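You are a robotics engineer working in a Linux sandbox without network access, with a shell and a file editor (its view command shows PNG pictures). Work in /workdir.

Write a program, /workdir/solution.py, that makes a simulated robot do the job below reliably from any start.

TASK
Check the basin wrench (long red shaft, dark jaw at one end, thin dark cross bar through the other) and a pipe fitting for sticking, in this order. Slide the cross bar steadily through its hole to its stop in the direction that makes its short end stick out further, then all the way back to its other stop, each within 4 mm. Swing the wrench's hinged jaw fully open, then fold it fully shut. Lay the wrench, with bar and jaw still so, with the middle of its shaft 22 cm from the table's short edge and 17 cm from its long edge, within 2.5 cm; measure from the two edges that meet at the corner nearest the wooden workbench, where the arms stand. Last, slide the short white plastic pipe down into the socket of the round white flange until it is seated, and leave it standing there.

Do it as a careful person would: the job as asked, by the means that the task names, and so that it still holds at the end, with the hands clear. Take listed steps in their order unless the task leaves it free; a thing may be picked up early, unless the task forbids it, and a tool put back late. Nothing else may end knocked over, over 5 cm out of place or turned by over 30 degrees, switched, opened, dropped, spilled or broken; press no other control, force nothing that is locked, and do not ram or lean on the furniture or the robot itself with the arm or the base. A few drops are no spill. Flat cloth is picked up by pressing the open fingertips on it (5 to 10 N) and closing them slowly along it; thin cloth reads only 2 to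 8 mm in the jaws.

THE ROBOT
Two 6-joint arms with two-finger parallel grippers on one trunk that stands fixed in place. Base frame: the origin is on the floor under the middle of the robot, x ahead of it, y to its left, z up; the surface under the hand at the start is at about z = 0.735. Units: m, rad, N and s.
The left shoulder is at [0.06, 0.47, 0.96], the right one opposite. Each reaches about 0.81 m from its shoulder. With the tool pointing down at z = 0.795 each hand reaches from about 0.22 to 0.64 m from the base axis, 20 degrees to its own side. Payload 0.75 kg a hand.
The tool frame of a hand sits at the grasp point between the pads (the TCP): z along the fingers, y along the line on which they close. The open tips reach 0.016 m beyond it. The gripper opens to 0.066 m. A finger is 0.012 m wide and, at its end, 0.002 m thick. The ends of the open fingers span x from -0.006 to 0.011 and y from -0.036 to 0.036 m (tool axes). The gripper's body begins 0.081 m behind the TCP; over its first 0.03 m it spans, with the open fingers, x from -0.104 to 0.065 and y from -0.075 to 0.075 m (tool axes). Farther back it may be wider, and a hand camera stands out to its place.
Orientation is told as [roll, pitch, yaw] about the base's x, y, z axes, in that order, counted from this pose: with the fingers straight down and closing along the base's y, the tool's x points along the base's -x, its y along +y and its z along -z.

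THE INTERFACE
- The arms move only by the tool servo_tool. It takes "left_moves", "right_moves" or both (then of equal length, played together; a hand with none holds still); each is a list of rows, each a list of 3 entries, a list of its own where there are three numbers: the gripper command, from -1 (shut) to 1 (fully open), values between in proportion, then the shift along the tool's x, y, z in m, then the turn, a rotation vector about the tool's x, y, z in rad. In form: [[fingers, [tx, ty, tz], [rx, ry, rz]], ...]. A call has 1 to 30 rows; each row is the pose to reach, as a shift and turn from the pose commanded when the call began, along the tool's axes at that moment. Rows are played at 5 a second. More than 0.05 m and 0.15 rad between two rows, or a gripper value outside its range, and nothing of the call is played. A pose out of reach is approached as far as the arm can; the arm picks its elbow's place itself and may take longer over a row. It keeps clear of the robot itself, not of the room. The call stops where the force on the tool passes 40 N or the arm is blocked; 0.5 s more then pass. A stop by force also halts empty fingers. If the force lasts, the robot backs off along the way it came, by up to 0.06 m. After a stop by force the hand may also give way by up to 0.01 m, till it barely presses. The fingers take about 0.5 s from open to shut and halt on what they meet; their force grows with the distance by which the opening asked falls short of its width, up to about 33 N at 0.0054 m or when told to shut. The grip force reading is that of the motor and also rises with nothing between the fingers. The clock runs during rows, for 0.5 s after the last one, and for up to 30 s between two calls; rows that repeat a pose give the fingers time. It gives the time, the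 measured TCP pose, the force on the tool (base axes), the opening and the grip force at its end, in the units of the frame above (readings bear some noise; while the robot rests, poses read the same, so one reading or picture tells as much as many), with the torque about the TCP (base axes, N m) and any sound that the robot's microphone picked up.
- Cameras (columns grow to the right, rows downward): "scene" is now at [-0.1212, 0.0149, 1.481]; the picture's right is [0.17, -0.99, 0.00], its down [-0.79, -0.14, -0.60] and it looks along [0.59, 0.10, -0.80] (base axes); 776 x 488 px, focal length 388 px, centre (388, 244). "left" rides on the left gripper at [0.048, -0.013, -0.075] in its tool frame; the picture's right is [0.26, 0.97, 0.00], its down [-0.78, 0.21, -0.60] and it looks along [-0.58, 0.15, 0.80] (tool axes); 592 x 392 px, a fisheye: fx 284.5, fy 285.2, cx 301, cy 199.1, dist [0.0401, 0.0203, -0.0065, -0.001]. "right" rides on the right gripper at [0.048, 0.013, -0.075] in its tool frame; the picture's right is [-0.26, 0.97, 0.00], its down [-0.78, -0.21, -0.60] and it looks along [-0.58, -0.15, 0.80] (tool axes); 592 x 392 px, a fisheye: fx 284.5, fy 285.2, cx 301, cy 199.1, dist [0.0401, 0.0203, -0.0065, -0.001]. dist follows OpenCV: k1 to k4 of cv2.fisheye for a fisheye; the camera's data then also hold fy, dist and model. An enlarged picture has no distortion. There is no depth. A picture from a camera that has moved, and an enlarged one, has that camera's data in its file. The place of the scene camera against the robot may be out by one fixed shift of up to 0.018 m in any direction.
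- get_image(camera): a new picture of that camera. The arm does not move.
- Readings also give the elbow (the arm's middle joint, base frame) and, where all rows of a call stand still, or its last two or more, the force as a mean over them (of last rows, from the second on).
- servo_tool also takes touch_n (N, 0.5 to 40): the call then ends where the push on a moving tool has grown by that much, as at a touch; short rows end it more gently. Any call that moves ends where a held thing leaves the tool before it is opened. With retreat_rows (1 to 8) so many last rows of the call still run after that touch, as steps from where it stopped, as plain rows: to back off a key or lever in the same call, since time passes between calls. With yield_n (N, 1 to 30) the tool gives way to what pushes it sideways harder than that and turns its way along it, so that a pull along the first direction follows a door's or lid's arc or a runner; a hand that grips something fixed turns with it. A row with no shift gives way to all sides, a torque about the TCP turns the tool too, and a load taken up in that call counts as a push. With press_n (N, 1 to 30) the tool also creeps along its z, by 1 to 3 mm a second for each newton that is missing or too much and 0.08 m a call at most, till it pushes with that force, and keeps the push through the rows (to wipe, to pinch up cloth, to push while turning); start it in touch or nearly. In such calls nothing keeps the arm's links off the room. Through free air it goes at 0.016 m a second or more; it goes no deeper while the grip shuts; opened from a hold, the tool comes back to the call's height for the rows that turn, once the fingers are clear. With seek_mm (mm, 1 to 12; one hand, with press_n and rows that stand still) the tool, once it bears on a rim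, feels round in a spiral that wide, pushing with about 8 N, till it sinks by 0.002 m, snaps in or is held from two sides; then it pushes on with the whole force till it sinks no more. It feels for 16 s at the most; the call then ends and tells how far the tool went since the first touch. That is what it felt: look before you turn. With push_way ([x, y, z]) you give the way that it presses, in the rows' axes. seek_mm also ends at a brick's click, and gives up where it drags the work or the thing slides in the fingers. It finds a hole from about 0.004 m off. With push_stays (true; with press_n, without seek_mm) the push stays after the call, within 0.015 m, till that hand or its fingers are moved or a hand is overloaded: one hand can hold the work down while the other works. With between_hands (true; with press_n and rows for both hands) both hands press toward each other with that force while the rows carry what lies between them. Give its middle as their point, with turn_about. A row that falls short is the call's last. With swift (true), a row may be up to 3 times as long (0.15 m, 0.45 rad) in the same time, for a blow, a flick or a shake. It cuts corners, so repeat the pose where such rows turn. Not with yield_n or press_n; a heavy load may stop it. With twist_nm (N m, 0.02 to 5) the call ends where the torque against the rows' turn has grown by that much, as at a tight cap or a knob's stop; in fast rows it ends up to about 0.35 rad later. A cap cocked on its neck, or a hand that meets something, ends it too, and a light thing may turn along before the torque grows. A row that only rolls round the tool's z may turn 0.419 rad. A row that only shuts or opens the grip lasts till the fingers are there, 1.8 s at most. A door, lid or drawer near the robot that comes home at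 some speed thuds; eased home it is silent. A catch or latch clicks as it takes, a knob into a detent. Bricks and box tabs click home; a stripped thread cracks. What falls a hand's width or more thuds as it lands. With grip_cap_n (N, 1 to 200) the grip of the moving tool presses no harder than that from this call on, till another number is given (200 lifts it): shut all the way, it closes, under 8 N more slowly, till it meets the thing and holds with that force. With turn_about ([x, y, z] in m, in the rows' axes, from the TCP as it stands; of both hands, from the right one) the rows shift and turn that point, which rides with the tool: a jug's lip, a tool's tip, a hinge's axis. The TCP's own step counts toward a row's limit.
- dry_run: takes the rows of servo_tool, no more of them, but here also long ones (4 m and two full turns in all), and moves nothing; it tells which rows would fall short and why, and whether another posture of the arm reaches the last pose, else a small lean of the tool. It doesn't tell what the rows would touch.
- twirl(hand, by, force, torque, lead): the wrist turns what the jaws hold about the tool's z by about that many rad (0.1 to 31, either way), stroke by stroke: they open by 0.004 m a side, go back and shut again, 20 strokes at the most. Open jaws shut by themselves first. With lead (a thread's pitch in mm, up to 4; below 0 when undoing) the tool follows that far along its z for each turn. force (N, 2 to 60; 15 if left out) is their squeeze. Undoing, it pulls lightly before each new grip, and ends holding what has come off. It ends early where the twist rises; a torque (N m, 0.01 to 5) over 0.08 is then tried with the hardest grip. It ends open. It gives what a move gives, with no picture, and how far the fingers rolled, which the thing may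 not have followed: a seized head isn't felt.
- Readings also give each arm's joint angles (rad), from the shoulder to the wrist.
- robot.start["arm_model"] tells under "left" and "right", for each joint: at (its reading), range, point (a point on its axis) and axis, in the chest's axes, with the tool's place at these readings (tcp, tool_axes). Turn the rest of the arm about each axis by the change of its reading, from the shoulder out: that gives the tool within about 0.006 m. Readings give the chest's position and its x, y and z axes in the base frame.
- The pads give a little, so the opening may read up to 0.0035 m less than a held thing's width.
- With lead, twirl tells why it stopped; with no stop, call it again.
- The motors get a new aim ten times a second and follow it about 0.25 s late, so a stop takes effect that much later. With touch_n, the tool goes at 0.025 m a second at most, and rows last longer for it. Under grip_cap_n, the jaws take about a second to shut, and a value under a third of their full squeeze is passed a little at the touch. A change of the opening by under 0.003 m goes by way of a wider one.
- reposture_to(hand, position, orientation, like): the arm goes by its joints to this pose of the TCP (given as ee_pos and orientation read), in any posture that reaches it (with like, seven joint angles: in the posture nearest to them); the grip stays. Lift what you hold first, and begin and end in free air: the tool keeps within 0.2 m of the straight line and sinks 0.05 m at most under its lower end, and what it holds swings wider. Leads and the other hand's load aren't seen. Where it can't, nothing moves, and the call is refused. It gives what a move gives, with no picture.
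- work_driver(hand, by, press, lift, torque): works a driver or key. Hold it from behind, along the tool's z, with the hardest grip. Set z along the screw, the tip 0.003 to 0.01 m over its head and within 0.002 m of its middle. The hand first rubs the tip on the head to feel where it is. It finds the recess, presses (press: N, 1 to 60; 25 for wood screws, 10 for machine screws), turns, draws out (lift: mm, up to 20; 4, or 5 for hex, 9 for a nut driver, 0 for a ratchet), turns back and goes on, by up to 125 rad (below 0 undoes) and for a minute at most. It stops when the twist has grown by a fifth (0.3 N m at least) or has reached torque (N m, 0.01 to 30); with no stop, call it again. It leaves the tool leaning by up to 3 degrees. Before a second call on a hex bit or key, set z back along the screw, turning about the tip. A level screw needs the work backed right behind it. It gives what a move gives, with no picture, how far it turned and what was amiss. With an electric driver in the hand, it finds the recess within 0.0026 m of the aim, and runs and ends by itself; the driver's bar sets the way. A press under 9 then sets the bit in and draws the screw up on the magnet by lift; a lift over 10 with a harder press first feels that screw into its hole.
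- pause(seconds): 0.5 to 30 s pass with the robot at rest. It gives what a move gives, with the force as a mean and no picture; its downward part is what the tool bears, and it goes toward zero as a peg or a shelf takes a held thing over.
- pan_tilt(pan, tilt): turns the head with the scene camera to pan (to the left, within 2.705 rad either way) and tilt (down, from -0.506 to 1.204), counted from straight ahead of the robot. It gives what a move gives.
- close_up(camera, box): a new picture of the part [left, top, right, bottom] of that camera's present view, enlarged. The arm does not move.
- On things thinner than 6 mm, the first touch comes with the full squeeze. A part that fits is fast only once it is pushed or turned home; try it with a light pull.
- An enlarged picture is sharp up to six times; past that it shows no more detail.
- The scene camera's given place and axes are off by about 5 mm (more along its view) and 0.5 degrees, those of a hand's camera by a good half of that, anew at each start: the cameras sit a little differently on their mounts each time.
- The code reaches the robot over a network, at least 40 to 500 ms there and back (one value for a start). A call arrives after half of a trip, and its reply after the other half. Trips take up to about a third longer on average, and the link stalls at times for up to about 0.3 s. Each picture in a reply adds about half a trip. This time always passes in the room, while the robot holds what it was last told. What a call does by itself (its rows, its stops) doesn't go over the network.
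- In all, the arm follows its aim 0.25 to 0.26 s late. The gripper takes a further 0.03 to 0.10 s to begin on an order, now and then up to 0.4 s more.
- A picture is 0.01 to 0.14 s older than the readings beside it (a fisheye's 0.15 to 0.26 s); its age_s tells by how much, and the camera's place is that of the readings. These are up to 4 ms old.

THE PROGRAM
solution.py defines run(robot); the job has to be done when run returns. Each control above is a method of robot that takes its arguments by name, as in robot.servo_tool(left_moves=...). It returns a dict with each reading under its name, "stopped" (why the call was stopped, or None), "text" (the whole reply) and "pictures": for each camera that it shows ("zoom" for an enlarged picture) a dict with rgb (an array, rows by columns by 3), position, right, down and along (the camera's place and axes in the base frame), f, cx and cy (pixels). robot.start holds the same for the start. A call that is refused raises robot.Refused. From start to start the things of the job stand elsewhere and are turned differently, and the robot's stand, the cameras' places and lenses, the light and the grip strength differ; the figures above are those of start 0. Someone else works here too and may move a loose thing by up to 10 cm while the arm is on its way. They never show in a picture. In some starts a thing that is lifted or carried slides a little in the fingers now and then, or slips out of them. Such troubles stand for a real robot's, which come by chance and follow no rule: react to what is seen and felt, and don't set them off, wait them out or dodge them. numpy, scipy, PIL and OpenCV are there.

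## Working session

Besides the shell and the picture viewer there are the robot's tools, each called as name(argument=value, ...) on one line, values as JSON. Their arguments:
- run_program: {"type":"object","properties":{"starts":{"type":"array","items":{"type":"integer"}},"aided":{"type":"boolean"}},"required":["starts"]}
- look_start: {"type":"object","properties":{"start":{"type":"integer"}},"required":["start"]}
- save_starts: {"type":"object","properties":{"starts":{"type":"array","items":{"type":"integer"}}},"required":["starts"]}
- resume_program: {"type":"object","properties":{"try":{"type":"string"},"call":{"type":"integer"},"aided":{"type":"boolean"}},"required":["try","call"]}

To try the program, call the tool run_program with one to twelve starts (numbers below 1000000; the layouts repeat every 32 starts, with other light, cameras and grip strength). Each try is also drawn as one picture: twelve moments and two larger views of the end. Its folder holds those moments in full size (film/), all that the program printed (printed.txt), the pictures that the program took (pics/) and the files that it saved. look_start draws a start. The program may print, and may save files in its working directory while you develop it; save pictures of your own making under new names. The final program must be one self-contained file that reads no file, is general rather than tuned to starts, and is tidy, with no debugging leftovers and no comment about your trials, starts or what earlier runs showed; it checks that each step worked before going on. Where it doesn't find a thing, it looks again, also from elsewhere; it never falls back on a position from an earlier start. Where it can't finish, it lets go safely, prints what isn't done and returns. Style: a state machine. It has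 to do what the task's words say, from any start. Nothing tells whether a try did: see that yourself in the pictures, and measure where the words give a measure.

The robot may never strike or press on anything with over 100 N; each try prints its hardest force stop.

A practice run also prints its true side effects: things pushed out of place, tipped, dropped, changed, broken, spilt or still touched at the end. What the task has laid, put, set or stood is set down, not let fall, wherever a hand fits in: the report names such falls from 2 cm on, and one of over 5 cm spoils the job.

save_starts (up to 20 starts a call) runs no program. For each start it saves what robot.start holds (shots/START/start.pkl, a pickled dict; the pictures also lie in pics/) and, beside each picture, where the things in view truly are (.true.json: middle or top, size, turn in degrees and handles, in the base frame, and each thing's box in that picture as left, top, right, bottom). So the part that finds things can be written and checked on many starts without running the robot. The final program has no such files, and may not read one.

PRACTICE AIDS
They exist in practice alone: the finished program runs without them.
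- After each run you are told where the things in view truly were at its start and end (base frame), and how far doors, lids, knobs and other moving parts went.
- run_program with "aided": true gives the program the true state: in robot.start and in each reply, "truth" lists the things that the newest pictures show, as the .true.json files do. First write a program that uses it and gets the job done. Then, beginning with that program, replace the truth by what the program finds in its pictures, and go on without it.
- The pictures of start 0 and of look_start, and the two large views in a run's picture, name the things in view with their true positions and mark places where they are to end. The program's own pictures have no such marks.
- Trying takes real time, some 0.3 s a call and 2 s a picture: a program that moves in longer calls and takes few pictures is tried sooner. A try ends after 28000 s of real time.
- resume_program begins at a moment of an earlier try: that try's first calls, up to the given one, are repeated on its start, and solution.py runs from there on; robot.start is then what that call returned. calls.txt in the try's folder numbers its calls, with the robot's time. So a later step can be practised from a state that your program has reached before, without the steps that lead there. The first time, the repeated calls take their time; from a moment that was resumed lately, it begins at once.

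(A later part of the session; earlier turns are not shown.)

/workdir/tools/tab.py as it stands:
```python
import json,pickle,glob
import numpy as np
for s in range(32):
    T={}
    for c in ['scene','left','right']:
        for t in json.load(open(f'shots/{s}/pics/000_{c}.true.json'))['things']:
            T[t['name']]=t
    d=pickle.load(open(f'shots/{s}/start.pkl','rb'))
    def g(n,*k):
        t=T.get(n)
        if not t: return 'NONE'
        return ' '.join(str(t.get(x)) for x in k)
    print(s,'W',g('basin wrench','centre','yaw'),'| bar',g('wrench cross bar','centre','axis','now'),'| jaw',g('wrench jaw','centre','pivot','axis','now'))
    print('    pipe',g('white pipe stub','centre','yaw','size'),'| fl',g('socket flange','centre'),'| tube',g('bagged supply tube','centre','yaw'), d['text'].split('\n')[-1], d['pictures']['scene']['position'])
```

```bash
cd /workdir; cat src/c_arm.py
```

```text
# ---------------------------------------------------------------- the arms

JOINTS = [0, 1, 3, 4, 5, 6]
OPEN = 0.066
TIP = 0.016
FINGERTIPS = np.array([[0.004, -OPEN / 2, TIP], [0.004, OPEN / 2, TIP]])
WEDGE = np.array([(0.0086, 0, TIP), (-0.0012, 0, TIP), (0.0086, 0.0014, TIP), (0.0133, 0.002, -0.008),
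                  (0.0133, 0.0124, -0.008), (-0.0093, 0.002, -0.008), (-0.0093, 0.0124, -0.008)])
FINGERS = [[((WEDGE + Y * OPEN / 2) * [1, side, 1], DARK, 0.0005, True) for side in (-1, 1)]]
HAND_BODY = np.array([(x, y, z) for x in (-0.104, -0.02, 0.065) for y in (-0.075, 0, 0.075) for z in (-0.081, -0.125)]
                     + [(x, y, -0.23) for x in (-0.05, 0.05) for y in (-0.05, 0.05)])
STAND_FRONT, STAND_TOP = 0.15, 0.835


class Chain:
    """The kinematics of one arm."""

    def __init__(self, model, chest):
        self.at = np.array(model['at'])[JOINTS]
        self.range = np.array(model['range'])[JOINTS]
        self.points = apply(chest, np.array(model['point'])[JOINTS])
        self.axes = unit(np.array(model['axis'])[JOINTS]) @ chest[:3, :3].T
        self.tool = chest @ frame(nearest_rotation(np.array(model['tool_axes']).T), model['tcp'])
        T, J, points = self.forward(np.zeros(6))
        self.home = T, points, J[3:].T

    def forward(self, q):
        """The tool's pose, the Jacobian and the joints' places."""
        T = np.eye(4)
        points, axes = np.empty((2, 6, 3))
        for j, (a, p, d) in enumerate(zip(self.axes, self.points, q - self.at)):
            points[j], axes[j] = T[:3, :3] @ p + T[:3, 3], T[:3, :3] @ a
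            R = turn(a * d)
            T = T @ frame(R, p - R @ p)
        T = T @ self.tool
        return T, np.vstack([np.cross(axes, T[:3, 3] - points).T, axes.T]), points

    def pose(self, q):
        return self.forward(q)[0]

    def posture(self, T):
        """The joint angles that reach T with the elbow up and the wrist bent forward, or None."""
        home, points, axes = self.home
        shoulder, out = points[1], np.cross(axes[1], Z)
        upper, fore = points[2] - shoulder, points[4] - points[2]
        wrist = apply(T @ inv(home), points[4]) - shoulder
        a, b, c = norm(upper), norm(fore), norm(wrist)
        if not abs(a - b) < c < a + b:
            return None
        lean = np.arctan2(norm(wrist[:2]), wrist[2])
        q1 = np.arctan2(np.cross(out, wrist) @ axes[0], out @ wrist)
        q2 = lean - np.arccos((a * a + c * c - b * b) / (2 * a * c)) - np.arctan2(upper @ out, upper[2])
        q3 = lean + np.arccos((b * b + c * c - a * a) / (2 * b * c)) - np.arctan2(fore @ out, fore[2]) - q2
        basis = np.array([axes[3], axes[4], np.cross(axes[3], axes[4])])
        M = basis @ (turn(axes[0] * q1) @ turn(axes[1] * (q2 + q3))).T @ T[:3, :3] @ home[:3, :3].T @ basis.T
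        q4, q5 = np.arctan2(M[1, 0], -M[2, 0]), np.arctan2(np.hypot(M[1, 0], M[2, 0]), M[0, 0])
        q6 = np.arctan2(M[0, 1], M[0, 2]) * np.sign(axes[3] @ axes[5])
        return np.array([q1, q2, q3, q4, q5, q6])

    def margin(self, q):
        return np.minimum(q - self.range[:, 0], self.range[:, 1] - q).min()


class Arm:
    """One arm. Poses are true ones: the joints' zero errors are taken out, and their friction is aimed past."""

    def __init__(self, robot, side):
        self.robot, self.side = robot, side
        start = robot.start
        chest = frame(nearest_rotation(np.array(start['chest axes']).T), start['chest position'])
        self.chain = Chain(start['arm_model'][side], chest)
        self.zero = np.zeros(6)
        self.extra_friction, self.last_way = np.zeros((2, 6))
        self.fingers = 1.0
        self.read(start)
        self.lens = start['pictures'][side]
        self.told_mount = inv(self.chain.pose(self.q)) @ View(self.lens).told
        self.mount = self.told_mount
        self.blind = None
        self.aim = self.q + self.lags(self.q).mean(0)

    def read(self, reply):
        side = self.side
        self.reply = reply
        R = Rotation.from_euler('xyz', reply[side + '_orientation']).as_matrix() @ DOWN
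        self.q = self.joints_at(frame(R, reply[side + '_ee_pos']), np.array(reply[side + '_joint angles'])[JOINTS])
        self.width = reply[side + '_grip_width']
        self.force = np.array(reply[side + '_force'], float)

    def joints_at(self, T, near):
        A, J, _ = self.chain.forward(near)
        weight = np.array([5.0, 5, 5, 1, 1, 1])
        J = J * weight[:, None]
        return near + np.linalg.solve(J.T @ J + 0.003 * np.eye(6), J.T @ (gap(A, T) * weight))

    @property
    def pose(self):
        return self.chain.pose(self.q + self.zero)

    def lags(self, q):
        """How far the aim must lie from each joint to move it down, and to move it up its range."""
        T, _, points = self.chain.forward(q)
        reach = 0.5 * (norm((points[4] - points[1])[:2]) + norm((T[:3, 3] - points[1])[:2]))
        return np.array([[-0.003, -0.007 - 0.07 * reach, -0.013, -0.005, -0.005, -0.003],
                         [0.003, 0.0, 0.003, 0.005, 0.005, 0.003]]) + np.outer([-0.5, 0.5], self.extra_friction)

    def play(self, aims, fingers=None, **options):
        """Sends joint aims as rows. Tells whether all were played."""
        fingers = np.broadcast_to(self.fingers if fingers is None else fingers, len(aims))
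        for k in range(0, len(aims), 30):
            back = inv(self.chain.pose(self.aim))
            steps = [back @ self.chain.pose(a) for a in aims[k:k + 30]]
            rows = [[float(g), D[:3, 3].tolist(), rotvec(D[:3, :3]).tolist()] for g, D in zip(fingers[k:], steps)]
            self.read(self.robot.servo_tool(**{self.side + '_moves': rows}, **options))
            self.fingers, self.aim = rows[-1][0], aims[k + len(rows) - 1]
            if self.reply['stopped']:
                self.aim, self.last_way = self.q.copy(), np.zeros(6)
                return False
        return True

    def run_joints(self, path, free=True, fingers=None, **options):
        """Runs through true joint angles. In free air, where the arm ends tells the friction."""
        aim, aims = self.aim, []
        held, way = self.q.copy(), np.zeros(6)
        for q in np.array(path) - self.zero:
            low, high = self.lags(q)
            moves = np.abs(q - held) > 0.001
            way = np.where(moves, np.sign(q - held), way)
            held = np.where(moves, q, held)
            target = np.where(moves, q + np.where(way > 0, high, low), aim)
            g = gap(self.chain.pose(aim), self.chain.pose(target))
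            n = int(max(1, np.ceil(norm(g[:3]) / 0.045), np.ceil(norm(g[3:]) / 0.135)))
            aims += list(np.linspace(aim, target, n + 1)[1:])
            aim = target
        done = self.play(aims + [aim], fingers, **options)
        if done and free:
            error = (self.aim - self.q - np.where(way > 0, *self.lags(self.q)[::-1])) * np.abs(way)
            self.extra_friction += 0.3 * np.clip(error * way, -0.01, 0.01) * (way * self.last_way < 0)
            self.extra_friction = np.clip(self.extra_friction, -0.005, 0.02)
            self.aim = np.where(way != 0, self.q + np.where(way > 0, *self.lags(self.q)[::-1]), self.aim)
        self.last_way = np.where(way != 0, way * (done and free), self.last_way)
        return done

    def room(self, q):
        """How far the hand's body keeps from the table, the robot's stand and the arm's own foot."""
        points = apply(self.chain.pose(q), HAND_BODY)
        stand = np.maximum(points[:, 0] - STAND_FRONT, points[:, 2] - STAND_TOP)
        foot = norm((points - self.chain.points[1])[:, :2]) - 0.13
        return min(points[:, 2].min() - TABLE, stand.min(), foot.min())

    def strain(self, q):
        """Grows as a posture nears a joint's end, a straight wrist or an obstacle; infinite where it is no good."""
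        slack = np.array([(self.chain.margin(q - self.zero) - 0.03) / 0.25, (q[2] - 0.4) / 0.4,
                          (q[4] - 0.2) / 0.4, (self.room(q) - 0.015) / 0.03])
        return np.inf if slack.min() < 0 else (np.maximum(0, 1 - slack) ** 2).sum()

    def joint_path(self, poses):
        """True joint angles for poses in a row, or None if the arm cannot run through them."""
        path = [self.chain.posture(T) for T in poses]
        if any(q is None or self.chain.margin(q - self.zero) < 0.005 for q in path):
            return None
        return path if len(path) < 2 or np.abs(np.diff(path, axis=0)).max() < 2.5 else None

    def cost(self, poses):
        """How awkward it is to run through these poses; infinite if it cannot be done."""
        path = self.joint_path(poses)
        return np.inf if path is None else max(map(self.strain, path))

    def travel(self, T, load=np.zeros((0, 3))):
        """Goes to T by turning the joints evenly; the shoulder keeps hand and load (points in the tool's frame) above things."""
        def heights(q):
            return np.array([apply(self.chain.pose(q), np.vstack([FINGERTIPS, load]))[:, 2].min() - TABLE, self.room(q)])

        goal = self.joint_path([T])
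        if goal is None:
            raise Trouble('a pose is out of the %s arm\'s reach' % self.side)
        start, end = self.q + self.zero, goal[0]
        floor = np.minimum([0.06, 0.05], np.minimum(heights(start), heights(end)))
        distance = max(norm(gap(self.pose, T)[:3]) / 0.035, norm(end - start) / 0.13)
        n = int(distance * (1.5 if len(load) else 1)) + 3
        ease = (1 - np.cos(np.linspace(0, np.pi, n + 1)[1:])) / 4 + np.linspace(0, 0.5, n + 1)[1:]
        path = start + np.outer(ease, end - start)
        for q in path[:-1]:
            while (heights(q) < floor).any() and q[1] > -0.8:
                q[1] -= 0.005
        if not self.run_joints(path):
            raise Trouble('the %s arm was stopped on its way' % self.side)

    def follow(self, poses, **options):
        path = self.joint_path([self.pose] + poses)
        if path is None:
            raise Trouble('a pose is out of the %s arm\'s reach' % self.side)
        return self.run_joints(path[1:], **options)

    def go(self, T, step=0.02, within=None, **options):
        """Goes straight to T; with a tolerance, corrects till it is there."""
        done = self.follow(between(self.pose, T, step, step * 4 + 0.02), **options)
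        for _ in range(5):
            g = gap(self.pose, T)
            if not done or within is None or max(norm(g[:3]), 0.08 * norm(g[3:])) < within:
                break
            done = self.follow([T], **options)
        return done

    def grip(self, opening, rows=4, **options):
        """Sets the fingers; 0 shuts them hard."""
        return self.play([self.aim] * rows, np.clip(opening / 0.033 - 1, -1, 1), **options)

    def look(self, box=(60, 0, 540, 330)):
        view = View(self.robot.close_up(camera=self.side, box=[int(b) for b in box])['pictures']['zoom'])
        view.joints = self.joints_at(view.told @ inv(self.told_mount), self.q)
        view.blind = self.blind
        self.place(view)
        return view

    def place(self, view):
        view.pose = self.chain.pose(view.joints + self.zero) @ self.mount

    def calibrate(self, views):
        """Finds the joints' zero errors and the camera's seat from points that the views share."""
        grey = np.array([cv2.cvtColor(v.rgb, cv2.COLOR_RGB2GRAY) for v in views])
        self.blind = cv2.dilate((grey.max(0) < 75).astype(np.uint8), np.ones((11, 11))) > 0
        sift, equalise = cv2.SIFT_create(1500, contrastThreshold=0.008), cv2.createCLAHE(3, (6, 6))
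        found = [sift.detectAndCompute(equalise.apply(g), (~self.blind).astype(np.uint8)) for g in grey]
        pairs = []
        for i in range(len(views)):
            for j in range(i):
                a, b = shared_points(found[i], found[j], views[i])
                pairs += [(i, j, *u, *v) for u, v in zip(views[i].local_ray(a), views[j].local_ray(b))]
        if len(pairs) < 200:
            return False
        pairs = np.array(pairs)
        first, second = pairs[:, :2].T.astype(int)
        tips = self.seen_fingertips(views)
        spread = np.array([0.001, 0.003, 0.01, 0.1, 0.1, 0.2, 0.004, 0.004, 0.004, 0.005, 0.005, 0.005])

        def misses(x):
            mount = nudged(self.told_mount, x[6:])
            T = np.array([self.chain.pose(v.joints + x[:6]) @ mount for v in views])
            a = np.einsum('nij,nj->ni', T[first, :3, :3], pairs[:, 2:5])
            b = np.einsum('nij,nj->ni', T[second, :3, :3], pairs[:, 5:8])
            base = T[second, :3, 3] - T[first, :3, 3]
            na, nb = np.cross(base, a), np.cross(base, b)
            pixels = (na * b).sum(1) / np.hypot(norm(na), norm(nb)) * views[0].f
            pixels = np.sign(pixels) * softness * np.sqrt(np.log1p((pixels / softness) ** 2))
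            seat = [] if tips is None else (apply(mount, tips) - FINGERTIPS).ravel() / 0.0003
            return np.r_[pixels, seat, 2 * x / spread]

        x = np.zeros(12)
        for softness in (20, 4, 1):
            fit = least_squares(misses, x, x_scale=spread)
            x = fit.x
        self.zero, self.mount = x[:6], nudged(self.told_mount, x[6:])
        for view in views:
            view.blind = self.blind
            self.place(view)
        log('calibrated', self.side, len(pairs), tips is not None, np.degrees(x[:6]).round(2), (x[6:9] * 1000).round(1), np.degrees(x[9:]).round(2), np.median(np.abs(fit.fun)).round(2))
        return np.median(np.abs(fit.fun)) < 0.5

    def seen_fingertips(self, views):
        """The open fingertips in the camera's frame, from each pixel's brightest moment; None if they are unclear."""
        view = copy.copy(views[0])
        view.rgb = np.max([v.rgb for v in views], 0)
        view.pose, view.features = self.told_mount, None
        pixels = np.dstack(np.meshgrid(*map(np.arange, view.rgb.shape[1::-1])))
        view.blind = np.min([norm(pixels - uv) for uv in view.project(FINGERTIPS)], 0) > view.f / 6

        def poses(x):
            return [frame(turn(Z * x[3]), x[:3])]

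        fit = Fit([view], FINGERS, poses, np.zeros(4), [0.005, 0.005, 0.005, 0.007], (0.012, 0.006, 0.003, 0.001))
        return view.local(apply(poses(fit.x)[0], FINGERTIPS)) if fit.support() > 0.7 else None


def shared_points(first, second, view):
    """The pixels of two pictures that show the same points."""
    none = np.zeros((2, 0, 2))
    if min(len(first[0]), len(second[0])) < 15:
        return none
    good = [a for a, b in cv2.BFMatcher().knnMatch(first[1], second[1], k=2) if a.distance < 0.75 * b.distance]
    if len(good) < 15:
        return none
    a = np.array([first[0][m.queryIdx].pt for m in good])
    b = np.array([second[0][m.trainIdx].pt for m in good])
    K = np.array([[view.f, 0, view.centre[0]], [0, view.f, view.centre[1]], [0, 0, 1]])
    ok = cv2.findEssentialMat(a, b, K, cv2.RANSAC, 0.999, 0.8)[1]
    if ok is None or ok.sum() < 12:
        return none
    keep = np.flatnonzero(ok)[::max(1, int(ok.sum()) // 80)]
    return a[keep], b[keep]
```

```bash
cd /workdir; cat scratch/common.py; cat scratch/e8.py; cat scratch/e6.py; cat tools/dev.py; cat tools/build.sh
```

```text
def tool(p, yaw, pitch=0.0, roll=0.0):
    return frame(turn(Z*yaw) @ turn(Y*pitch) @ turn(X*roll) @ DOWN, p)
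def aimed(arm, target, dist, yaw, pitch=0.0, roll=0.0):
    T = tool((0,0,0), yaw, pitch, roll); C = T @ arm.mount
    d = C[:3,:3] @ unit([0, -0.35, 1])
    return shifted(T, np.asarray(target) - d*dist - C[:3,3])
def azimuth(arm, p): return np.arctan2(*(np.asarray(p) - arm.chain.points[1])[1::-1])
def calib(arm, target):
    az = azimuth(arm, target); views = []
    for yaw, pitch, roll, dist in ((0,0,0,.24),(0.9,-0.3,0,.24),(1.2,-0.2,-0.35,.26),(0.3,-0.5,0.3,.22),(-0.3,0.0,-0.3,.28),(-1.0,-0.2,0.3,.24),(-0.8,-0.4,0,.22),(0,-0.6,0,.26)):
        T = aimed(arm, target, dist, az+yaw, pitch, roll)
        try: arm.go(T, 0.04)
        except Trouble as e: print('skip', yaw); continue
        views.append(arm.look())
    arm.calibrate(views)
    return views
def park(a): a.travel(tool((0.3, np.sign(a.chain.points[1][1])*0.55, 1.05), 0))
def near_yaw(arm, p, yaw):
    az = azimuth(arm, p); return az + (yaw - az + np.pi/2) % np.pi - np.pi/2
def fit_truth(robot, views):
    w, b, j = (truth(robot.last, n) for n in ('basin wrench', 'wrench cross bar', 'wrench jaw'))
    best = None
    for d in (-0.008, 0, 0.008):
        a = np.radians(w['yaw']); x = [w['centre'][0]+d*np.cos(a), w['centre'][1]+d*np.sin(a), 0.746, a, b['now'] if b else 0.008, np.radians(j['now']) if j else 0]
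        f = Fit(views, WRENCH, wrench_poses, x, [.01,.01,.004,.03,.003,.05], (0.012,0.008,0.004,0.002))
        if best is None or f.support() > best.support(): best = f
    print('fit', best.x[:3].round(4), np.degrees(best.x[3]).round(1), best.x[4].round(4), np.degrees(best.x[5]).round(1), [round(float(best.support(b)),2) for b in range(3)], state(robot.last))
    return best.x
def survey(robot, arm):
    for _ in range(3):
        w = truth(robot.last,'basin wrench'); W = flat_frame(*w['centre'], np.radians(w['yaw'])); V = []
        for p, dy in ((-0.06, 0.4), (0.06, -0.4)):
            arm.go(aimed(arm, apply(W,(p,0,0)), 0.165, near_yaw(arm, W[:3,3], yaw_of(W)+np.pi/2)+dy, -0.1), 0.04); V.append(arm.look())
        if norm(np.subtract(truth(robot.last,'basin wrench')['centre'], w['centre'])) < 0.003: break
    return fit_truth(robot, V)
def say(robot, arm, tag):
    print(tag, arm.pose[:3,3].round(4), 'F', arm.force, 'w', arm.width, arm.reply['stopped'] or '', state(robot.last))
def dump(**kw):
    for k,v in kw.items():
        if k.startswith('views'): kw[k] = [{**w.__dict__, 'features': None} for w in v]
    pickle.dump(kw, open('log.pkl','wb'))
def multi(views, bodies, poses, x, spread, r=0.008):
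    fits = [Fit(views, bodies, poses, np.array(x)+np.r_[dx,dy,np.zeros(len(x)-2)], spread, (0.008,0.004,0.002,0.001)) for dx,dy in ((0,0),(r,0),(-r,0),(0,r),(0,-r))]
    return max(fits, key=lambda f: f.support())
def visit(arm, target, dist, options, load=np.zeros((0,3))):
    az = azimuth(arm, target)
    c, T = min(((arm.cost([T])+0.3*k/len(options), T) for k,(y,p,r) in enumerate(options) for T in [aimed(arm, target, dist, az+y, p, r)]), key=lambda b:b[0])
    if not np.isfinite(c): return False
    arm.travel(T, load); return True
def calib2(arm, target):
    views = []
    for yaw, pitch, roll, dist in ((0,0,0,.24),(0.9,-0.3,0,.24),(1.2,-0.2,-0.35,.26),(0.3,-0.5,0.3,.22),(-0.3,0.0,-0.3,.28),(-1.0,-0.2,0.3,.24),(-0.8,-0.4,0,.22),(0,-0.6,0,.26)):
        if visit(arm, target, dist, [(yaw,pitch+d,roll) for d in (0,-0.15,0.15,-0.3)]): views.append(arm.look())
    arm.calibrate(views); return views
def pstate(robot):
    p, f = truth(robot.last,'white pipe stub'), truth(robot.last,'socket flange')
    return f"P {p and (p['centre'], p['yaw'], p['tilt'], p['foot_top_z'])} F {f and (f['centre'], f['tilt'])}"
def psay(robot, arm, tag): print(tag, arm.pose[:3,3].round(4), 'F', arm.force, 'w', arm.width, (arm.reply['stopped'] or '')[:70], pstate(robot))
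def upright(p, az): return frame(np.array([-Z, turn(Z*az)@Y, turn(Z*az)@X]).T, p)
def run(robot):
    robot = Spy(robot)
    L, R = Arm(robot,'left'), Arm(robot,'right')
    p, f = truth(robot.start,'white pipe stub'), truth(robot.start,'socket flange')
    arm, other = (R,L) if f['centre'][1] < 0.2 else (L,R)
    park(other); V = calib2(arm, (np.array(p['centre'])+f['centre'])/2)
    fl = multi(V, FLANGE, flange_poses, [*f['centre'][:2],0.735], [.01,.01,.004]).x
    x = multi(V, PIPE, pipe_poses, [*p['centre'],np.radians(p['yaw'])], [.01,.01,.004,.05]).x; print(fl, x)
    al, Lg = 0.35, 0.06
    zt, xt = -Z*np.cos(al)+X*np.sin(al), X*np.cos(al)+Z*np.sin(al)
    H = frame(np.array([xt, np.cross(zt,xt), zt]).T, X*(0.055-Lg) - 0.0085*zt - 0.003*xt)   # tool in the pipe's frame
    opts = []
    for e in (0, np.pi):
        T = flat_frame(*x[:3], x[3]+e) @ H; opts.append((arm.cost([shifted(T, Z*0.05), T]), T))
    c, T = min(opts, key=lambda o:o[0]); q = arm.chain.posture(T); print('grasp', [o[0] for o in opts], np.degrees(q).round())
    arm.grip(0.045); arm.travel(shifted(T, Z*0.05)); arm.go(shifted(T, Z*0.03), 0.01, 0.0015); V.append(arm.look()); psay(robot, arm, 'above')
    arm.go(T, 0.006, 0.001); psay(robot, arm, 'down'); P = T @ inv(H); arm.grip(0); G = inv(arm.pose) @ P; psay(robot, arm, 'grip')
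    arm.go(shifted(T, Z*0.04), 0.01); V.append(arm.look((100,0,500,200))); psay(robot, arm, 'lifted')
    load = apply(G, rod(-X*0.055, X*0.055, 0.011, 4)); opts = []
    for az in np.arange(-np.pi, np.pi, 0.15):
        Ti = upright(fl + Z*(0.006+0.055), az) @ inv(G); opts.append((arm.cost([shifted(Ti, Z*0.06), shifted(Ti, Z*0.03), Ti]), Ti, az))
    c, Ti, az = min(opts, key=lambda o:o[0]); q = arm.chain.posture(Ti); print('insert', c, np.degrees(q).round(), np.degrees(az), np.degrees(azimuth(arm, fl)))
    arm.travel(shifted(Ti, Z*0.06), load); psay(robot, arm, 'over'); V.append(arm.look((100,0,500,200)))
    arm.go(shifted(Ti, Z*0.032), 0.006, 0.0006); V.append(arm.look((100,0,500,200))); psay(robot, arm, 'near'); print('CALL', robot.n, (gap(arm.pose, shifted(Ti, Z*0.032))*1000).round(1))
    dump(views=V, G=G, fl=fl, zero=arm.zero, mount=arm.mount)
    robot.close_up(camera='scene', box=View(robot.start['pictures']['scene']).project(fl+Z*0.04).round().astype(int)[[0,1,0,1]].__add__([-60,-40,60,40]).tolist())
    for h in (0.026, 0.021, 0.012, 0.0, -0.003):
        ok = arm.go(shifted(Ti, Z*h), 0.002, free=False); psay(robot, arm, f'in {h}')
        if not ok: break
    arm.look((100,0,500,200))
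    arm.grip(0.045); arm.go(shifted(arm.pose, -arm.pose[:3,2]*0.05), 0.01); arm.look(); psay(robot, arm, 'end')
    print((arm.extra_friction*1000).round(1))
def run(robot):
    robot = Spy(robot)
    L, R = Arm(robot,'left'), Arm(robot,'right')
    w = truth(robot.start,'basin wrench')
    arm, other = (L,R) if w['centre'][1] > -0.05 else (R,L)
    park(other); calib(arm, w['centre'])
    x = survey(robot, arm); W, B, J = wrench_poses(x)
    p = apply(B, (-0.1277, 0.056, 0)); p[2] = x[2] - 0.010 + 0.016 + 0.002
    T = tool(p - 0*W[:3,1], near_yaw(arm, p, x[3] + np.pi/2 + 0.2))
    arm.grip(0.03); arm.go(shifted(T, Z*0.04), 0.03, 0.002); arm.look(); say(robot, arm, 'above'); arm.go(T, 0.008, 0.001); say(robot, arm, 'down')
    arm.grip(0); arm.look(); say(robot, arm, 'gripped'); print('CALL', robot.n)
    for d in (0.01, 0.02, 0.03, 0.02, 0.01, 0, -0.01, -0.018):
        arm.go(shifted(T, -W[:3,1]*d), 0.002, free=False); say(robot, arm, f'slide {d}')
    arm.look(); arm.grip(0.03); arm.go(shifted(arm.pose, Z*0.06)); arm.grip(0.066)
    x = survey(robot, arm); W, B, J = wrench_poses(x)
    p = apply(J, (-0.001, -0.028, 0)); p[2] = x[2] - 0.010 + 0.016 + 0.004
    T = tool(p, near_yaw(arm, p, x[3] + np.pi/2 + 0.5) - 0.5)
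    arm.grip(0.045); arm.go(shifted(T, Z*0.04), 0.03, 0.002); arm.look(); arm.go(T, 0.008, 0.001); say(robot, arm, 'down')
    arm.grip(0); arm.look(); say(robot, arm, 'gripped'); print('CALL', robot.n); a0 = 0
    for a in (20, 40, 65, 40, 20, -5):
        arm.follow([swung(T, J[:3,3], Z*np.radians(b)) for b in np.linspace(a0, a, 8)[1:]], free=False); a0 = a; say(robot, arm, f'swing {a}')
    arm.look(); arm.grip(0.045); arm.go(shifted(arm.pose, Z*0.06)); arm.grip(0.066); survey(robot, arm)
    print((arm.lag_fix*1000).round(1))
import sys, glob, json, os
for _f in sorted(glob.glob('/workdir/src/[a-z]_*.py')): exec(compile(open(_f).read(), _f, 'exec'))
def save(path, im): cv2.imwrite(path, np.ascontiguousarray(np.clip(im,0,255).astype(np.uint8)[..., ::-1]) if im.ndim == 3 else im)
def grid(ims, cols, w=None):
    if w: ims = [cv2.resize(i, (w, int(i.shape[0]*w/i.shape[1])), interpolation=cv2.INTER_AREA) for i in ims]
    H = max(i.shape[0] for i in ims); W = max(i.shape[1] for i in ims); rows = (len(ims)+cols-1)//cols
    out = np.zeros((H*rows, W*cols, 3), np.uint8)
    for k, i in enumerate(ims):
        if i.ndim == 2: i = np.dstack([i]*3)
        out[k//cols*H:k//cols*H+i.shape[0], k%cols*W:k%cols*W+i.shape[1]] = i
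    return out
def load_view(path):
    d = json.load(open(path[:-4]+'.json')); d['rgb'] = cv2.imread(path)[..., ::-1].copy(); return View(d)
def ortho(view, T, xr, yr, res):
    xs = np.arange(xr[0], xr[1], res); ys = np.arange(yr[1], yr[0], -res); A, B = np.meshgrid(xs, ys)
    uv = view.project(apply(T, np.dstack([A, B, 0*A]))).astype(np.float32)
    return cv2.remap(view.rgb, uv[..., 0], uv[..., 1], cv2.INTER_CUBIC)
def marks(view, fit, v=0, scale=1):
    im = cv2.resize(view.rgb, None, fx=scale, fy=scale, interpolation=cv2.INTER_CUBIC)
    for m, h in zip(fit.marks, fit.hit):
        if m[0] == v: cv2.circle(im, tuple(((m[1:3]+0.5)*scale*8-4).astype(int).tolist()), 8, (0, 255, 0) if h > 0.4 else (0, 80, 255), -1, cv2.LINE_AA, 3)
    return im
def crop(im, uv, m=20, size=400):
    lo = uv.min(0)-m; hi = uv.max(0)+m; c = (lo+hi)/2; s = (hi-lo).max()
    M = np.array([[size/s, 0, size/2-c[0]*size/s], [0, size/s, size/2-c[1]*size/s]])
    return cv2.warpAffine(im, M, (size, size), flags=cv2.INTER_CUBIC)
def views_of(run, key='views'):
    D = pickle.load(open(f'/workdir/runs/{run}/log.pkl','rb')); out = []
    for d in D[key]:
        v = View.__new__(View); v.__dict__.update(d); out.append(v)
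    return out, D
#!/bin/bash
# usage: build.sh [experiment.py]
cd /workdir; cat src/[a-z]_*.py $1 > solution.py; python3 -m py_compile solution.py
```

```bash
cd /workdir; python3 tools/tab.py; cat tools/models.py; cat shots/3/pics/*scene.true.json | head -c 5000; ls shots/3 shots/3/pics
```

```text
0 W [0.373, 0.048, 0.745] 46.0 | bar [0.262, -0.024, 0.744] [0.72, -0.69, 0.0] 0.008 | jaw [0.481, 0.143, 0.746] [0.468, 0.152, 0.745] [0.0, 0.0, 1.0] 0.2
    pipe [0.425, -0.033, 0.746] -32.0 [0.11, 0.021, 0.021] | fl [0.511, 0.026, 0.751] | tube [0.379, 0.251, 0.745] 43.0 head pan, tilt: [0.171, 0.925] [-0.1212  0.0149  1.481 ]
1 W [0.353, 0.162, 0.745] 46.0 | bar [0.243, 0.091, 0.744] [0.72, -0.69, 0.0] 0.008 | jaw [0.462, 0.258, 0.746] [0.448, 0.267, 0.745] [0.0, 0.0, 1.0] 0.2
    pipe [0.358, -0.076, 0.746] 89.0 [0.11, 0.021, 0.021] | fl [0.419, 0.059, 0.751] | tube [0.344, 0.286, 0.745] 43.0 head pan, tilt: [-0.29, 1.021] [-0.1307 -0.0228  1.4729]
2 W [0.36, 0.174, 0.745] 46.0 | bar [0.25, 0.102, 0.744] [0.72, -0.69, 0.0] 0.008 | jaw [0.469, 0.269, 0.746] [0.455, 0.278, 0.745] [0.0, 0.0, 1.0] 0.2
    pipe [0.423, -0.058, 0.746] -161.0 [0.11, 0.021, 0.021] | fl [0.419, 0.078, 0.751] | tube [0.344, 0.286, 0.745] 43.0 head pan, tilt: [-0.101, 1.096] [-0.1341 -0.0074  1.4672]
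3 W [0.41, 0.157, 0.745] 46.0 | bar [0.299, 0.085, 0.745] [0.72, -0.69, -0.03] 0.008 | jaw [0.518, 0.252, 0.746] [0.505, 0.261, 0.745] [0.02, -0.03, 1.0] 0.2
    pipe [0.429, -0.155, 0.746] 11.0 [0.11, 0.021, 0.021] | fl [0.436, 0.045, 0.751] | tube [0.379, 0.251, 0.745] 43.0 head pan, tilt: [-0.182, 0.998] [-0.1269 -0.0147  1.4747]
4 W [0.343, 0.072, 0.745] 46.0 | bar [0.232, 0.001, 0.744] [0.72, -0.69, 0.0] 0.008 | jaw [0.451, 0.168, 0.746] [0.438, 0.177, 0.745] [0.0, 0.0, 1.0] 0.2
    pipe [0.368, -0.037, 0.746] 60.0 [0.11, 0.021, 0.021] | fl [0.447, 0.071, 0.751] | tube [0.344, 0.286, 0.745] 43.0 head pan, tilt: [0.347, 1.189] [-0.1461  0.0221  1.4608]
5 W [0.376, -0.108, 0.745] 1.0 | bar [0.248, -0.08, 0.744] [0.02, -1.0, 0.0] 0.008 | jaw [0.521, -0.117, 0.746] [0.517, -0.101, 0.745] [-0.01, 0.0, 1.0] 0.2
    pipe [0.252, -0.333, 0.746] -4.0 [0.11, 0.021, 0.021] | fl [0.38, -0.293, 0.751] | tube [0.445, -0.041, 0.745] -2.0 head pan, tilt: [-0.658, 0.939] [-0.1388 -0.0526  1.4798]
6 W [0.365, 0.139, 0.745] 46.0 | bar [0.255, 0.068, 0.744] [0.72, -0.69, 0.0] 0.008 | jaw [0.473, 0.234, 0.746] [0.46, 0.243, 0.745] [0.0, 0.0, 1.0] 0.2
    pipe [0.414, -0.104, 0.746] 50.0 [0.11, 0.021, 0.021] | fl [0.47, 0.03, 0.751] | tube [0.379, 0.251, 0.745] 43.0 head pan, tilt: [-0.206, 1.075] [-0.1335 -0.0155  1.4688]
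7 W [0.352, 0.062, 0.745] 46.0 | bar [0.241, -0.009, 0.744] [0.72, -0.69, 0.0] 0.008 | jaw [0.46, 0.157, 0.746] [0.447, 0.166, 0.745] [0.0, 0.0, 1.0] 0.2
    pipe [0.412, -0.135, 0.746] 87.0 [0.11, 0.021, 0.021] | fl [0.453, 0.021, 0.751] | tube [0.379, 0.251, 0.745] 43.0 head pan, tilt: [-0.379, 0.995] [-0.131  -0.0303  1.4751]
8 W [0.386, 0.075, 0.745] 46.0 | bar [0.275, 0.003, 0.744] [0.72, -0.69, 0.0] 0.008 | jaw [0.494, 0.17, 0.746] [0.481, 0.179, 0.745] [0.0, 0.0, 1.0] 0.2
    pipe [0.456, -0.203, 0.746] 134.0 [0.11, 0.021, 0.021] | fl [0.462, 0.018, 0.751] | tube [0.379, 0.251, 0.745] 43.0 head pan, tilt: [-0.058, 0.941] [-0.1212 -0.0049  1.4796]
9 W [0.39, 0.075, 0.745] 46.0 | bar [0.279, 0.003, 0.744] [0.72, -0.69, 0.0] 0.008 | jaw [0.498, 0.17, 0.746] [0.485, 0.179, 0.745] [0.0, 0.0, 1.0] 0.2
    pipe [0.387, -0.086, 0.746] -31.0 [0.11, 0.021, 0.021] | fl [0.495, -0.028, 0.751] | tube [0.379, 0.251, 0.745] 43.0 head pan, tilt: [0.03, 1.1] [-0.1341  0.0022  1.467 ]
10 W [0.433, 0.149, 0.745] 46.0 | bar [0.323, 0.077, 0.744] [0.72, -0.69, -0.02] 0.008 | jaw [0.542, 0.244, 0.746] [0.528, 0.253, 0.745] [0.01, -0.02, 1.0] 0.2
    pipe [0.3, -0.055, 0.746] -35.0 [0.11, 0.021, 0.021] | fl [0.451, -0.003, 0.751] | tube [0.379, 0.251, 0.745] 43.0 head pan, tilt: [0.393, 0.915] [-0.1259  0.0336  1.4819]
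11 W [0.346, 0.08, 0.745] 46.0 | bar [0.235, 0.009, 0.744] [0.72, -0.69, 0.0] 0.008 | jaw [0.454, 0.176, 0.746] [0.441, 0.185, 0.745] [0.0, 0.0, 1.0] 0.2
    pipe [0.348, -0.066, 0.746] -176.0 [0.11, 0.021, 0.021] | fl [0.47, 0.016, 0.751] | tube [0.379, 0.251, 0.745] 43.0 head pan, tilt: [-0.272, 0.913] [-0.1222 -0.0237  1.4821]
12 W [0.352, 0.134, 0.745] 46.0 | bar [0.241, 0.063, 0.744] [0.72, -0.69, 0.0] 0.008 | jaw [0.46, 0.229, 0.746] [0.447, 0.238, 0.745] [0.0, 0.0, 1.0] 0.2
    pipe [0.351, -0.069, 0.746] 53.0 [0.11, 0.021, 0.021] | fl [0.501, -0.068, 0.751] | tube [0.379, 0.251, 0.745] 43.0 head pan, tilt: [-0.265, 1.03] [-0.1309 -0.0206  1.4722]
13 W [0.342, 0.094, 0.745] 46.0 | bar [0.231, 0.023, 0.744] [0.72, -0.69, 0.0] 0.008 | jaw [0.45, 0.19, 0.746] [0.437, 0.199, 0.745] [0.0, 0.0, 1.0] 0.2
    pipe [0.438, -0.064, 0.746] -138.0 [0.11, 0.021, 0.021] | fl [0.438, 0.071, 0.751] | tube [0.344, 0.286, 0.745] 43.0 head pan, tilt: [0.456, 1.173] [-0.1474  0.0292  1.4619]
14 W [0.378, 0.114, 0.745] 46.0 | bar [0.267, 0.042, 0.744] [0.72, -0.69, 0.0] 0.008 | jaw [0.486, 0.209, 0.746] [0.473, 0.218, 0.745] [0.0, 0.0, 1.0] 0.2
    pipe [0.325, -0.073, 0.746] 134.0 [0.11, 0.021, 0.021] | fl [0.449, 0.015, 0.751] | tube [0.379, 0.251, 0.745] 43.0 head pan, tilt: [-0.246, 1.084] [-0.1349 -0.0183  1.4682]
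15 W [0.35, 0.121, 0.745] 46.0 | bar [0.239, 0.049, 0.744] [0.72, -0.69, 0.0] 0.008 | jaw [0.458, 0.216, 0.746] [0.445, 0.225, 0.745] [0.0, 0.0, 1.0] 0.2
    pipe [0.301, -0.054, 0.746] -72.0 [0.11, 0.021, 0.021] | fl [0.512, -0.052, 0.751] | tube [0.379, 0.251, 0.745] 43.0 head pan, tilt: [0.073, 0.841] [-0.1143  0.0068  1.4884]
16 W [0.409, 0.081, 0.745] 46.0 | bar [0.298, 0.009, 0.744] [0.72, -0.69, 0.0] 0.008 | jaw [0.517, 0.176, 0.746] [0.504, 0.185, 0.745] [0.0, 0.0, 1.0] 0.2
    pipe [0.456, -0.153, 0.746] 33.0 [0.11, 0.021, 0.021] | fl [0.453, -0.008, 0.751] | tube [0.379, 0.251, 0.745] 43.0 head pan, tilt: [0.014, 0.998] [-1.2560e-01  1.1000e-03  1.4748e+00]
17 W [0.357, 0.06, 0.745] 46.0 | bar [0.246, -0.012, 0.744] [0.72, -0.69, 0.0] 0.008 | jaw [0.465, 0.155, 0.746] [0.452, 0.164, 0.745] [0.0, 0.0, 1.0] 0.2
    pipe [0.39, -0.124, 0.746] 102.0 [0.11, 0.021, 0.021] | fl [0.447, 0.02, 0.751] | tube [0.379, 0.251, 0.745] 43.0 head pan, tilt: [-0.293, 1.054] [-0.1335 -0.0221  1.4703]
18 W [0.449, 0.064, 0.745] 46.0 | bar [0.338, -0.007, 0.744] [0.72, -0.69, 0.0] 0.008 | jaw [0.557, 0.159, 0.746] [0.544, 0.168, 0.745] [0.0, 0.0, 1.0] 0.2
    pipe [0.394, -0.111, 0.746] -172.0 [0.11, 0.021, 0.021] | fl [0.491, -0.04, 0.751] | tube [0.379, 0.251, 0.745] 43.0 head pan, tilt: [-0.145, 0.869] [-0.1168 -0.0132  1.4859]
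19 W [0.415, 0.139, 0.745] 46.0 | bar [0.304, 0.067, 0.744] [0.72, -0.69, 0.0] 0.008 | jaw [0.523, 0.234, 0.746] [0.51, 0.243, 0.745] [0.0, 0.0, 1.0] 0.2
    pipe [0.384, -0.049, 0.746] -117.0 [0.11, 0.021, 0.021] | fl [0.511, 0.026, 0.751] | tube [0.379, 0.251, 0.745] 43.0 head pan, tilt: [0.106, 1.093] [-0.1339  0.0077  1.4675]
20 W [0.415, 0.08, 0.745] 46.0 | bar [0.305, 0.009, 0.744] [0.72, -0.69, 0.0] 0.008 | jaw [0.524, 0.176, 0.746] [0.51, 0.185, 0.745] [0.0, 0.0, 1.0] 0.2
    pipe [0.396, -0.102, 0.746] 132.0 [0.11, 0.021, 0.021] | fl [0.476, -0.046, 0.751] | tube [0.379, 0.251, 0.745] 43.0 head pan, tilt: [0.049, 0.904] [-0.1185  0.0042  1.4828]
21 W [0.388, 0.085, 0.745] 46.0 | bar [0.278, 0.013, 0.744] [0.72, -0.69, 0.0] 0.008 | jaw [0.497, 0.18, 0.746] [0.484, 0.189, 0.745] [0.0, 0.0, 1.0] 0.2
    pipe [0.397, -0.049, 0.746] -57.0 [0.11, 0.021, 0.021] | fl [0.472, 0.022, 0.751] | tube [0.379, 0.251, 0.745] 43.0 head pan, tilt: [-0.103, 1.016] [-0.1274 -0.0082  1.4734]
22 W [0.342, 0.121, 0.745] 46.0 | bar [0.231, 0.05, 0.744] [0.72, -0.69, 0.0] 0.008 | jaw [0.45, 0.217, 0.746] [0.437, 0.226, 0.745] [0.0, 0.0, 1.0] 0.2
    pipe [0.523, -0.075, 0.746] 51.0 [0.11, 0.021, 0.021] | fl [0.395, -0.008, 0.751] | tube [0.379, 0.251, 0.745] 43.0 head pan, tilt: [0.01, 0.927] [-1.2010e-01  1.0000e-03  1.4807e+00]
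23 W [0.376, 0.07, 0.745] 46.0 | bar [0.265, -0.001, 0.744] [0.72, -0.69, 0.0] 0.008 | jaw [0.484, 0.166, 0.746] [0.471, 0.175, 0.745] [0.0, 0.0, 1.0] 0.2
    pipe [0.455, -0.091, 0.746] -57.0 [0.11, 0.021, 0.021] | fl [0.511, 0.026, 0.751] | tube [0.379, 0.251, 0.745] 43.0 head pan, tilt: [0.051, 1.072] [-0.1318  0.0038  1.469 ]
24 W [0.429, 0.143, 0.745] 46.0 | bar [0.318, 0.072, 0.744] [0.72, -0.69, 0.0] 0.008 | jaw [0.537, 0.238, 0.746] [0.524, 0.247, 0.745] [0.0, 0.0, 1.0] 0.1
    pipe [0.451, -0.12, 0.746] -146.0 [0.11, 0.021, 0.021] | fl [0.46, 0.031, 0.751] | tube [0.379, 0.251, 0.745] 43.0 head pan, tilt: [0.192, 0.86] [-0.1169  0.0174  1.4868]
25 W [0.377, 0.127, 0.745] 46.0 | bar [0.267, 0.055, 0.744] [0.72, -0.69, 0.0] 0.008 | jaw [0.486, 0.222, 0.746] [0.472, 0.231, 0.745] [0.0, 0.0, 1.0] 0.2
    pipe [0.403, -0.055, 0.746] 77.0 [0.11, 0.021, 0.021] | fl [0.511, 0.026, 0.751] | tube [0.379, 0.251, 0.745] 43.0 head pan, tilt: [0.471, 0.864] [-0.1255  0.0415  1.4865]
26 W [0.381, 0.068, 0.745] 46.0 | bar [0.27, -0.003, 0.744] [0.72, -0.69, 0.0] 0.008 | jaw [0.489, 0.164, 0.746] [0.476, 0.173, 0.745] [0.0, 0.0, 1.0] 0.2
    pipe [0.4, -0.071, 0.746] -3.0 [0.11, 0.021, 0.021] | fl [0.481, 0.016, 0.751] | tube [0.379, 0.251, 0.745] 43.0 head pan, tilt: [0.202, 1.016] [-0.1286  0.0161  1.4734]
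27 W [0.416, 0.094, 0.745] 46.0 | bar [0.305, 0.022, 0.744] [0.72, -0.69, 0.0] 0.008 | jaw [0.524, 0.189, 0.746] [0.511, 0.198, 0.745] [0.0, 0.0, 1.0] 0.2
    pipe [0.422, -0.142, 0.746] 41.0 [0.11, 0.021, 0.021] | fl [0.489, -0.041, 0.751] | tube [0.379, 0.251, 0.745] 43.0 head pan, tilt: [-0.075, 0.96] [-0.1228 -0.0064  1.4779]
28 W [0.427, 0.442, 0.745] 1.0 | bar [0.298, 0.47, 0.744] [0.02, -1.0, 0.0] 0.008 | jaw [0.571, 0.433, 0.746] [0.568, 0.448, 0.745] [-0.01, 0.0, 1.0] 0.2
    pipe [0.297, 0.299, 0.746] -49.0 [0.11, 0.021, 0.021] | fl [0.461, 0.283, 0.751] | tube NONE head pan, tilt: [-0.024, 0.986] [-0.1246 -0.002   1.4758]
29 W [0.362, 0.103, 0.745] 46.0 | bar [0.251, 0.031, 0.744] [0.72, -0.69, 0.0] 0.008 | jaw [0.47, 0.198, 0.746] [0.457, 0.207, 0.745] [0.0, 0.0, 1.0] 0.2
    pipe [0.355, -0.075, 0.746] 178.0 [0.11, 0.021, 0.021] | fl [0.462, 0.016, 0.751] | tube [0.379, 0.251, 0.745] 43.0 head pan, tilt: [0.093, 0.984] [-0.1248  0.0077  1.4759]
30 W [0.355, 0.104, 0.745] 46.0 | bar [0.245, 0.032, 0.744] [0.72, -0.69, 0.0] 0.008 | jaw [0.464, 0.199, 0.746] [0.45, 0.208, 0.745] [0.0, 0.0, 1.0] 0.2
    pipe [0.382, -0.068, 0.746] 14.0 [0.11, 0.021, 0.021] | fl [0.476, 0.062, 0.751] | tube [0.344, 0.286, 0.745] 43.0 head pan, tilt: [0.391, 0.941] [-0.1276  0.0328  1.4796]
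31 W [0.395, 0.129, 0.745] 46.0 | bar [0.284, 0.058, 0.744] [0.72, -0.69, 0.0] 0.008 | jaw [0.503, 0.224, 0.746] [0.49, 0.233, 0.745] [0.0, 0.0, 1.0] 0.2
    pipe [0.494, -0.069, 0.746] -35.0 [0.11, 0.021, 0.021] | fl [0.511, 0.026, 0.751] | tube [0.379, 0.251, 0.745] 43.0 head pan, tilt: [0.302, 0.942] [-0.1251  0.0255  1.4795]
WD=dict(r=0.009,x0=-0.14,x1=0.126,hx=-0.125,br=0.0045,capr=0.0062,capy=-0.027,capl=0.005,bs=0.040,tipy=0.098,tipx=-0.017,
        px=0.141,py=0.0035,jh=0.009,j1=0.008,j2=0.008,j3=-0.033,j4=-0.039,j5=0.0,j6=-0.016,j7=-0.021,j8=-0.003,bx0=0.125,bx1=0.139,by=0.0095,bh=0.010)
def wrench_bodies(d=WD):
    D=type('D',(),d)
    shaft=[(rod([D.x0,0,0],[D.x1,0,0],D.r),RED,0.003,True),
           (prism([(D.bx0,-D.by),(D.bx1,-D.by),(D.bx1,D.by),(D.bx0,D.by)],-D.bh,D.bh),DARK,0.0015,True)]
    t=np.linspace(0,1,5)
    pts=[[D.hx,D.capy+D.capl,0]]+[[D.hx+D.tipx*k**1.6,D.bs+(D.tipy-D.bs)*k,0] for k in t]
    bar=[(rod(a,b,D.br,16),DARK,0.002,True) for a,b in zip(pts,pts[1:])]+[(rod([D.hx,D.capy,0],[D.hx,D.capy+D.capl,0],D.capr,16),DARK,0.001,True)]
    jaw=[(prism([(D.j1,D.j2),(D.j1,D.j3),(D.j5,D.j4),(D.j8,D.j4),(D.j8,D.j2)],-D.jh,D.jh),DARK,0.0015,True),
         (prism([(D.j5,D.j4),(D.j6,D.j4),(D.j6,D.j7),(D.j5,D.j7)],-D.jh,D.jh),DARK,0.0015,True)]
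    return [shaft,bar,jaw]
def wrench_poses(T,slide,angle,d=WD):
    return [T,T@frame(p=[0,-slide,0]),T@frame(Rz(angle),[d['px'],d['py'],0])]
def draw(cam,info,v=0,scale=1):
    im=cv2.resize(cam.rgb,None,fx=scale,fy=scale)
    for s,h,uv in zip(info['S'],info['hit'],info['uv']):
        if s[0]==v: cv2.circle(im,tuple(((uv+0.5)*scale*8-4).astype(int).tolist()),10,(0,255,0) if h>0.4 else (0,80,255),-1,cv2.LINE_AA,3)
    return im
def rectify(cam, plane, half, res):
    """The picture as seen straight from above on the xy plane of the frame, and where it is valid."""
    xs=np.arange(-half[0],half[0]+res/2,res); ys=np.arange(-half[1],half[1]+res/2,res)
    X,Y=np.meshgrid(xs,ys); P=apply(plane,np.dstack([X,Y,0*X]))
    uv=cam.project(P).astype(np.float32); H,W=cam.rgb.shape[:2]
    ok=((P-cam.p)@cam.R[:,2]>0.02)&(uv>1).all(2)&(uv<[W-2,H-2]).all(2)
    px=res*cam.f[0]/np.linalg.norm(plane[:3,3]-cam.p)
    src=cv2.GaussianBlur(cam.rgb,(0,0),max(0.3,0.35*px))
    return cv2.remap(src,uv[...,0],uv[...,1],cv2.INTER_LINEAR).astype(np.float32),ok,np.dstack([X,Y])
def coarse_wrench(cam,plane,half,yaws,scales,slide=0.008,angle=0):
    res=0.0025
    im,ok,XY=rectify(cam,plane,half,res)
    L=np.log(im+6); lum=L.mean(2); top=np.percentile(lum[ok],85); white=ok&(lum>top-0.2)
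    red=L[...,0]-L[...,1]; red=np.clip((red-np.median(red[white])-0.1)/0.35,0,1)*ok
    dark=np.clip((top-lum-0.4)/0.7,0,1)*ok
    B=wrench_bodies(); best=[]
    for s in scales:
        for yaw in yaws:
            n=int(0.185*s/res); m=np.zeros((2,2*n+1,2*n+1),np.uint8)
            for parts,T in zip(B,wrench_poses(frame(Rz(yaw)),slide,angle)):
                for V,kind,_,_ in parts:
                    cv2.fillConvexPoly(m[kind],cv2.convexHull(((apply(T,V)[:,:2]*s/res+n)*16).astype(np.int32)),255,cv2.LINE_AA,4)
            m=m.astype(np.float32)/255; sc=0
            for t,f in ((m[0],red),(m[1],dark)):
                k=cv2.GaussianBlur(t,(0,0),1.0)-cv2.GaussianBlur(m.sum(0) if f is dark else t,(0,0),5)*(cv2.dilate(t,np.ones((15,15)))>0)
                sc=sc+cv2.filter2D(f.astype(np.float32),-1,k/(k*t).sum(),borderType=cv2.BORDER_CONSTANT)
            i=np.unravel_index(sc.argmax(),sc.shape); best.append((sc[i]/2,s,yaw,XY[i]))
    sc,s,yaw,xy=max(best,key=lambda b:b[0])
    T=plane@frame(Rz(yaw),[*xy,0]); T[:3,3]=cam.p+(T[:3,3]-cam.p)/s
    return T,sc
{"time_s": 0.0, "things": [{"name": "wrench cross bar", "centre": [0.299, 0.085, 0.745], "moves": "slides", "axis": [0.72, -0.69, -0.03], "now": 0.008, "shut_open": [0.0, 0.03], "box": [300, 245, 330, 289]}, {"name": "wrench jaw", "centre": [0.518, 0.252, 0.746], "moves": "turns", "axis": [0.02, -0.03, 1.0], "pivot": [0.505, 0.261, 0.745], "now": 0.2, "shut_open": [0.0, 60.0], "box": [237, 199, 258, 215]}, {"name": "basin wrench", "centre": [0.41, 0.157, 0.745], "size": [0.28, 0.02, 0.022], "yaw": 46.0, "tilt": 2, "foot_top_z": [0.733, 0.758], "box": [241, 206, 328, 263]}, {"name": "white pipe stub", "centre": [0.429, -0.155, 0.746], "size": [0.11, 0.021, 0.021], "yaw": 11.0, "tilt": 0, "foot_top_z": [0.735, 0.756],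 "box": [389, 195, 412, 230]}, {"name": "socket flange", "centre": [0.436, 0.045, 0.751], "size": [0.09, 0.09, 0.032], "yaw": 44.0, "tilt": 0, "foot_top_z": [0.735, 0.767], "box": [309, 208, 343, 236]}, {"name": "bagged supply tube", "centre": [0.379, 0.251, 0.745], "size": [0.358, 0.058, 0.02], "yaw": 43.0, "tilt": 0, "foot_top_z": [0.735, 0.755], "box": [194, 209, 302, 297]}, {"name": "large roller wheel", "centre": [0.536, 0.103, 0.747], "moves": "turns", "axis": [0.03, 0.64, 0.77], "pivot": [0.536, 0.103, 0.747], "now": 0.8, "shut_open": [0.0, 360.0]}, {"name": "rubber eraser block", "centre": [0.552, -0.177, 0.747], "size": [0.031, 0.03, 0.018], "yaw": 35.0, "tilt": 0, "foot_top_z": [0.738, 0.756], "box": [396, 170, 405, 176]}, {"name": "brad box", "centre": [0.604, 0.318, 0.746], "size": [0.054, 0.036, 0.022], "yaw": 108.0, "tilt": 0, "foot_top_z": [0.735, 0.757], "box": [212, 176, 237, 196]}, {"name": "midget wrench pouch", "centre": [0.622, 0.021, 0.738], "size": [0.122, 0.064, 0.006], "yaw": 44.0, "tilt": 0, "foot_top_z": [0.735, 0.741]}, {"name": "rubber stopper", "centre": [0.574, -0.202, 0.746], "size": [0.029, 0.029, 0.016], "yaw": 45.0, "tilt": 0, "foot_top_z": [0.738, 0.754], "box": [401, 166, 410, 174]}, {"name": "spline roller", "centre": [0.625, 0.099, 0.747], "size": [0.191, 0.023, 0.023], "yaw": -3.0, "tilt": 40, "foot_top_z": [0.731, 0.763], "box": [298, 148, 306, 180]}, {"name": "steel coupler", "centre": [0.604, -0.176, 0.744], "size": [0.022, 0.022, 0.013], "yaw": 45.0, "tilt": 0, "foot_top_z": [0.738, 0.751], "box": [392, 161, 400, 169]}, {"name": "solder spool", "centre": [0.681, 0.29, 0.756], "size": [0.052, 0.052, 0.042], "yaw": 5.0, "tilt": 0, "foot_top_z": [0.735, 0.777], "box": [223, 152, 246, 175]}, {"name": "large socket", "centre": [0.637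, -0.143, 0.748], "size": [0.017, 0.017, 0.02], "yaw": 45.0, "tilt": 0, "foot_top_z": [0.738, 0.758]}, {"name": "torpedo level", "centre": [0.683, 0.199, 0.747], "size": [0.221, 0.033, 0.024], "yaw": 136.0, "tilt": 0, "foot_top_z": [0.735, 0.759], "box": [236, 137, 296, 188]}]}shots/3:
pics
start.pkl

shots/3/pics:
000_left.json
000_left.png
000_left.true.json
000_right.json
000_right.png
000_right.true.json
000_scene.json
000_scene.png
000_scene.true.json
```

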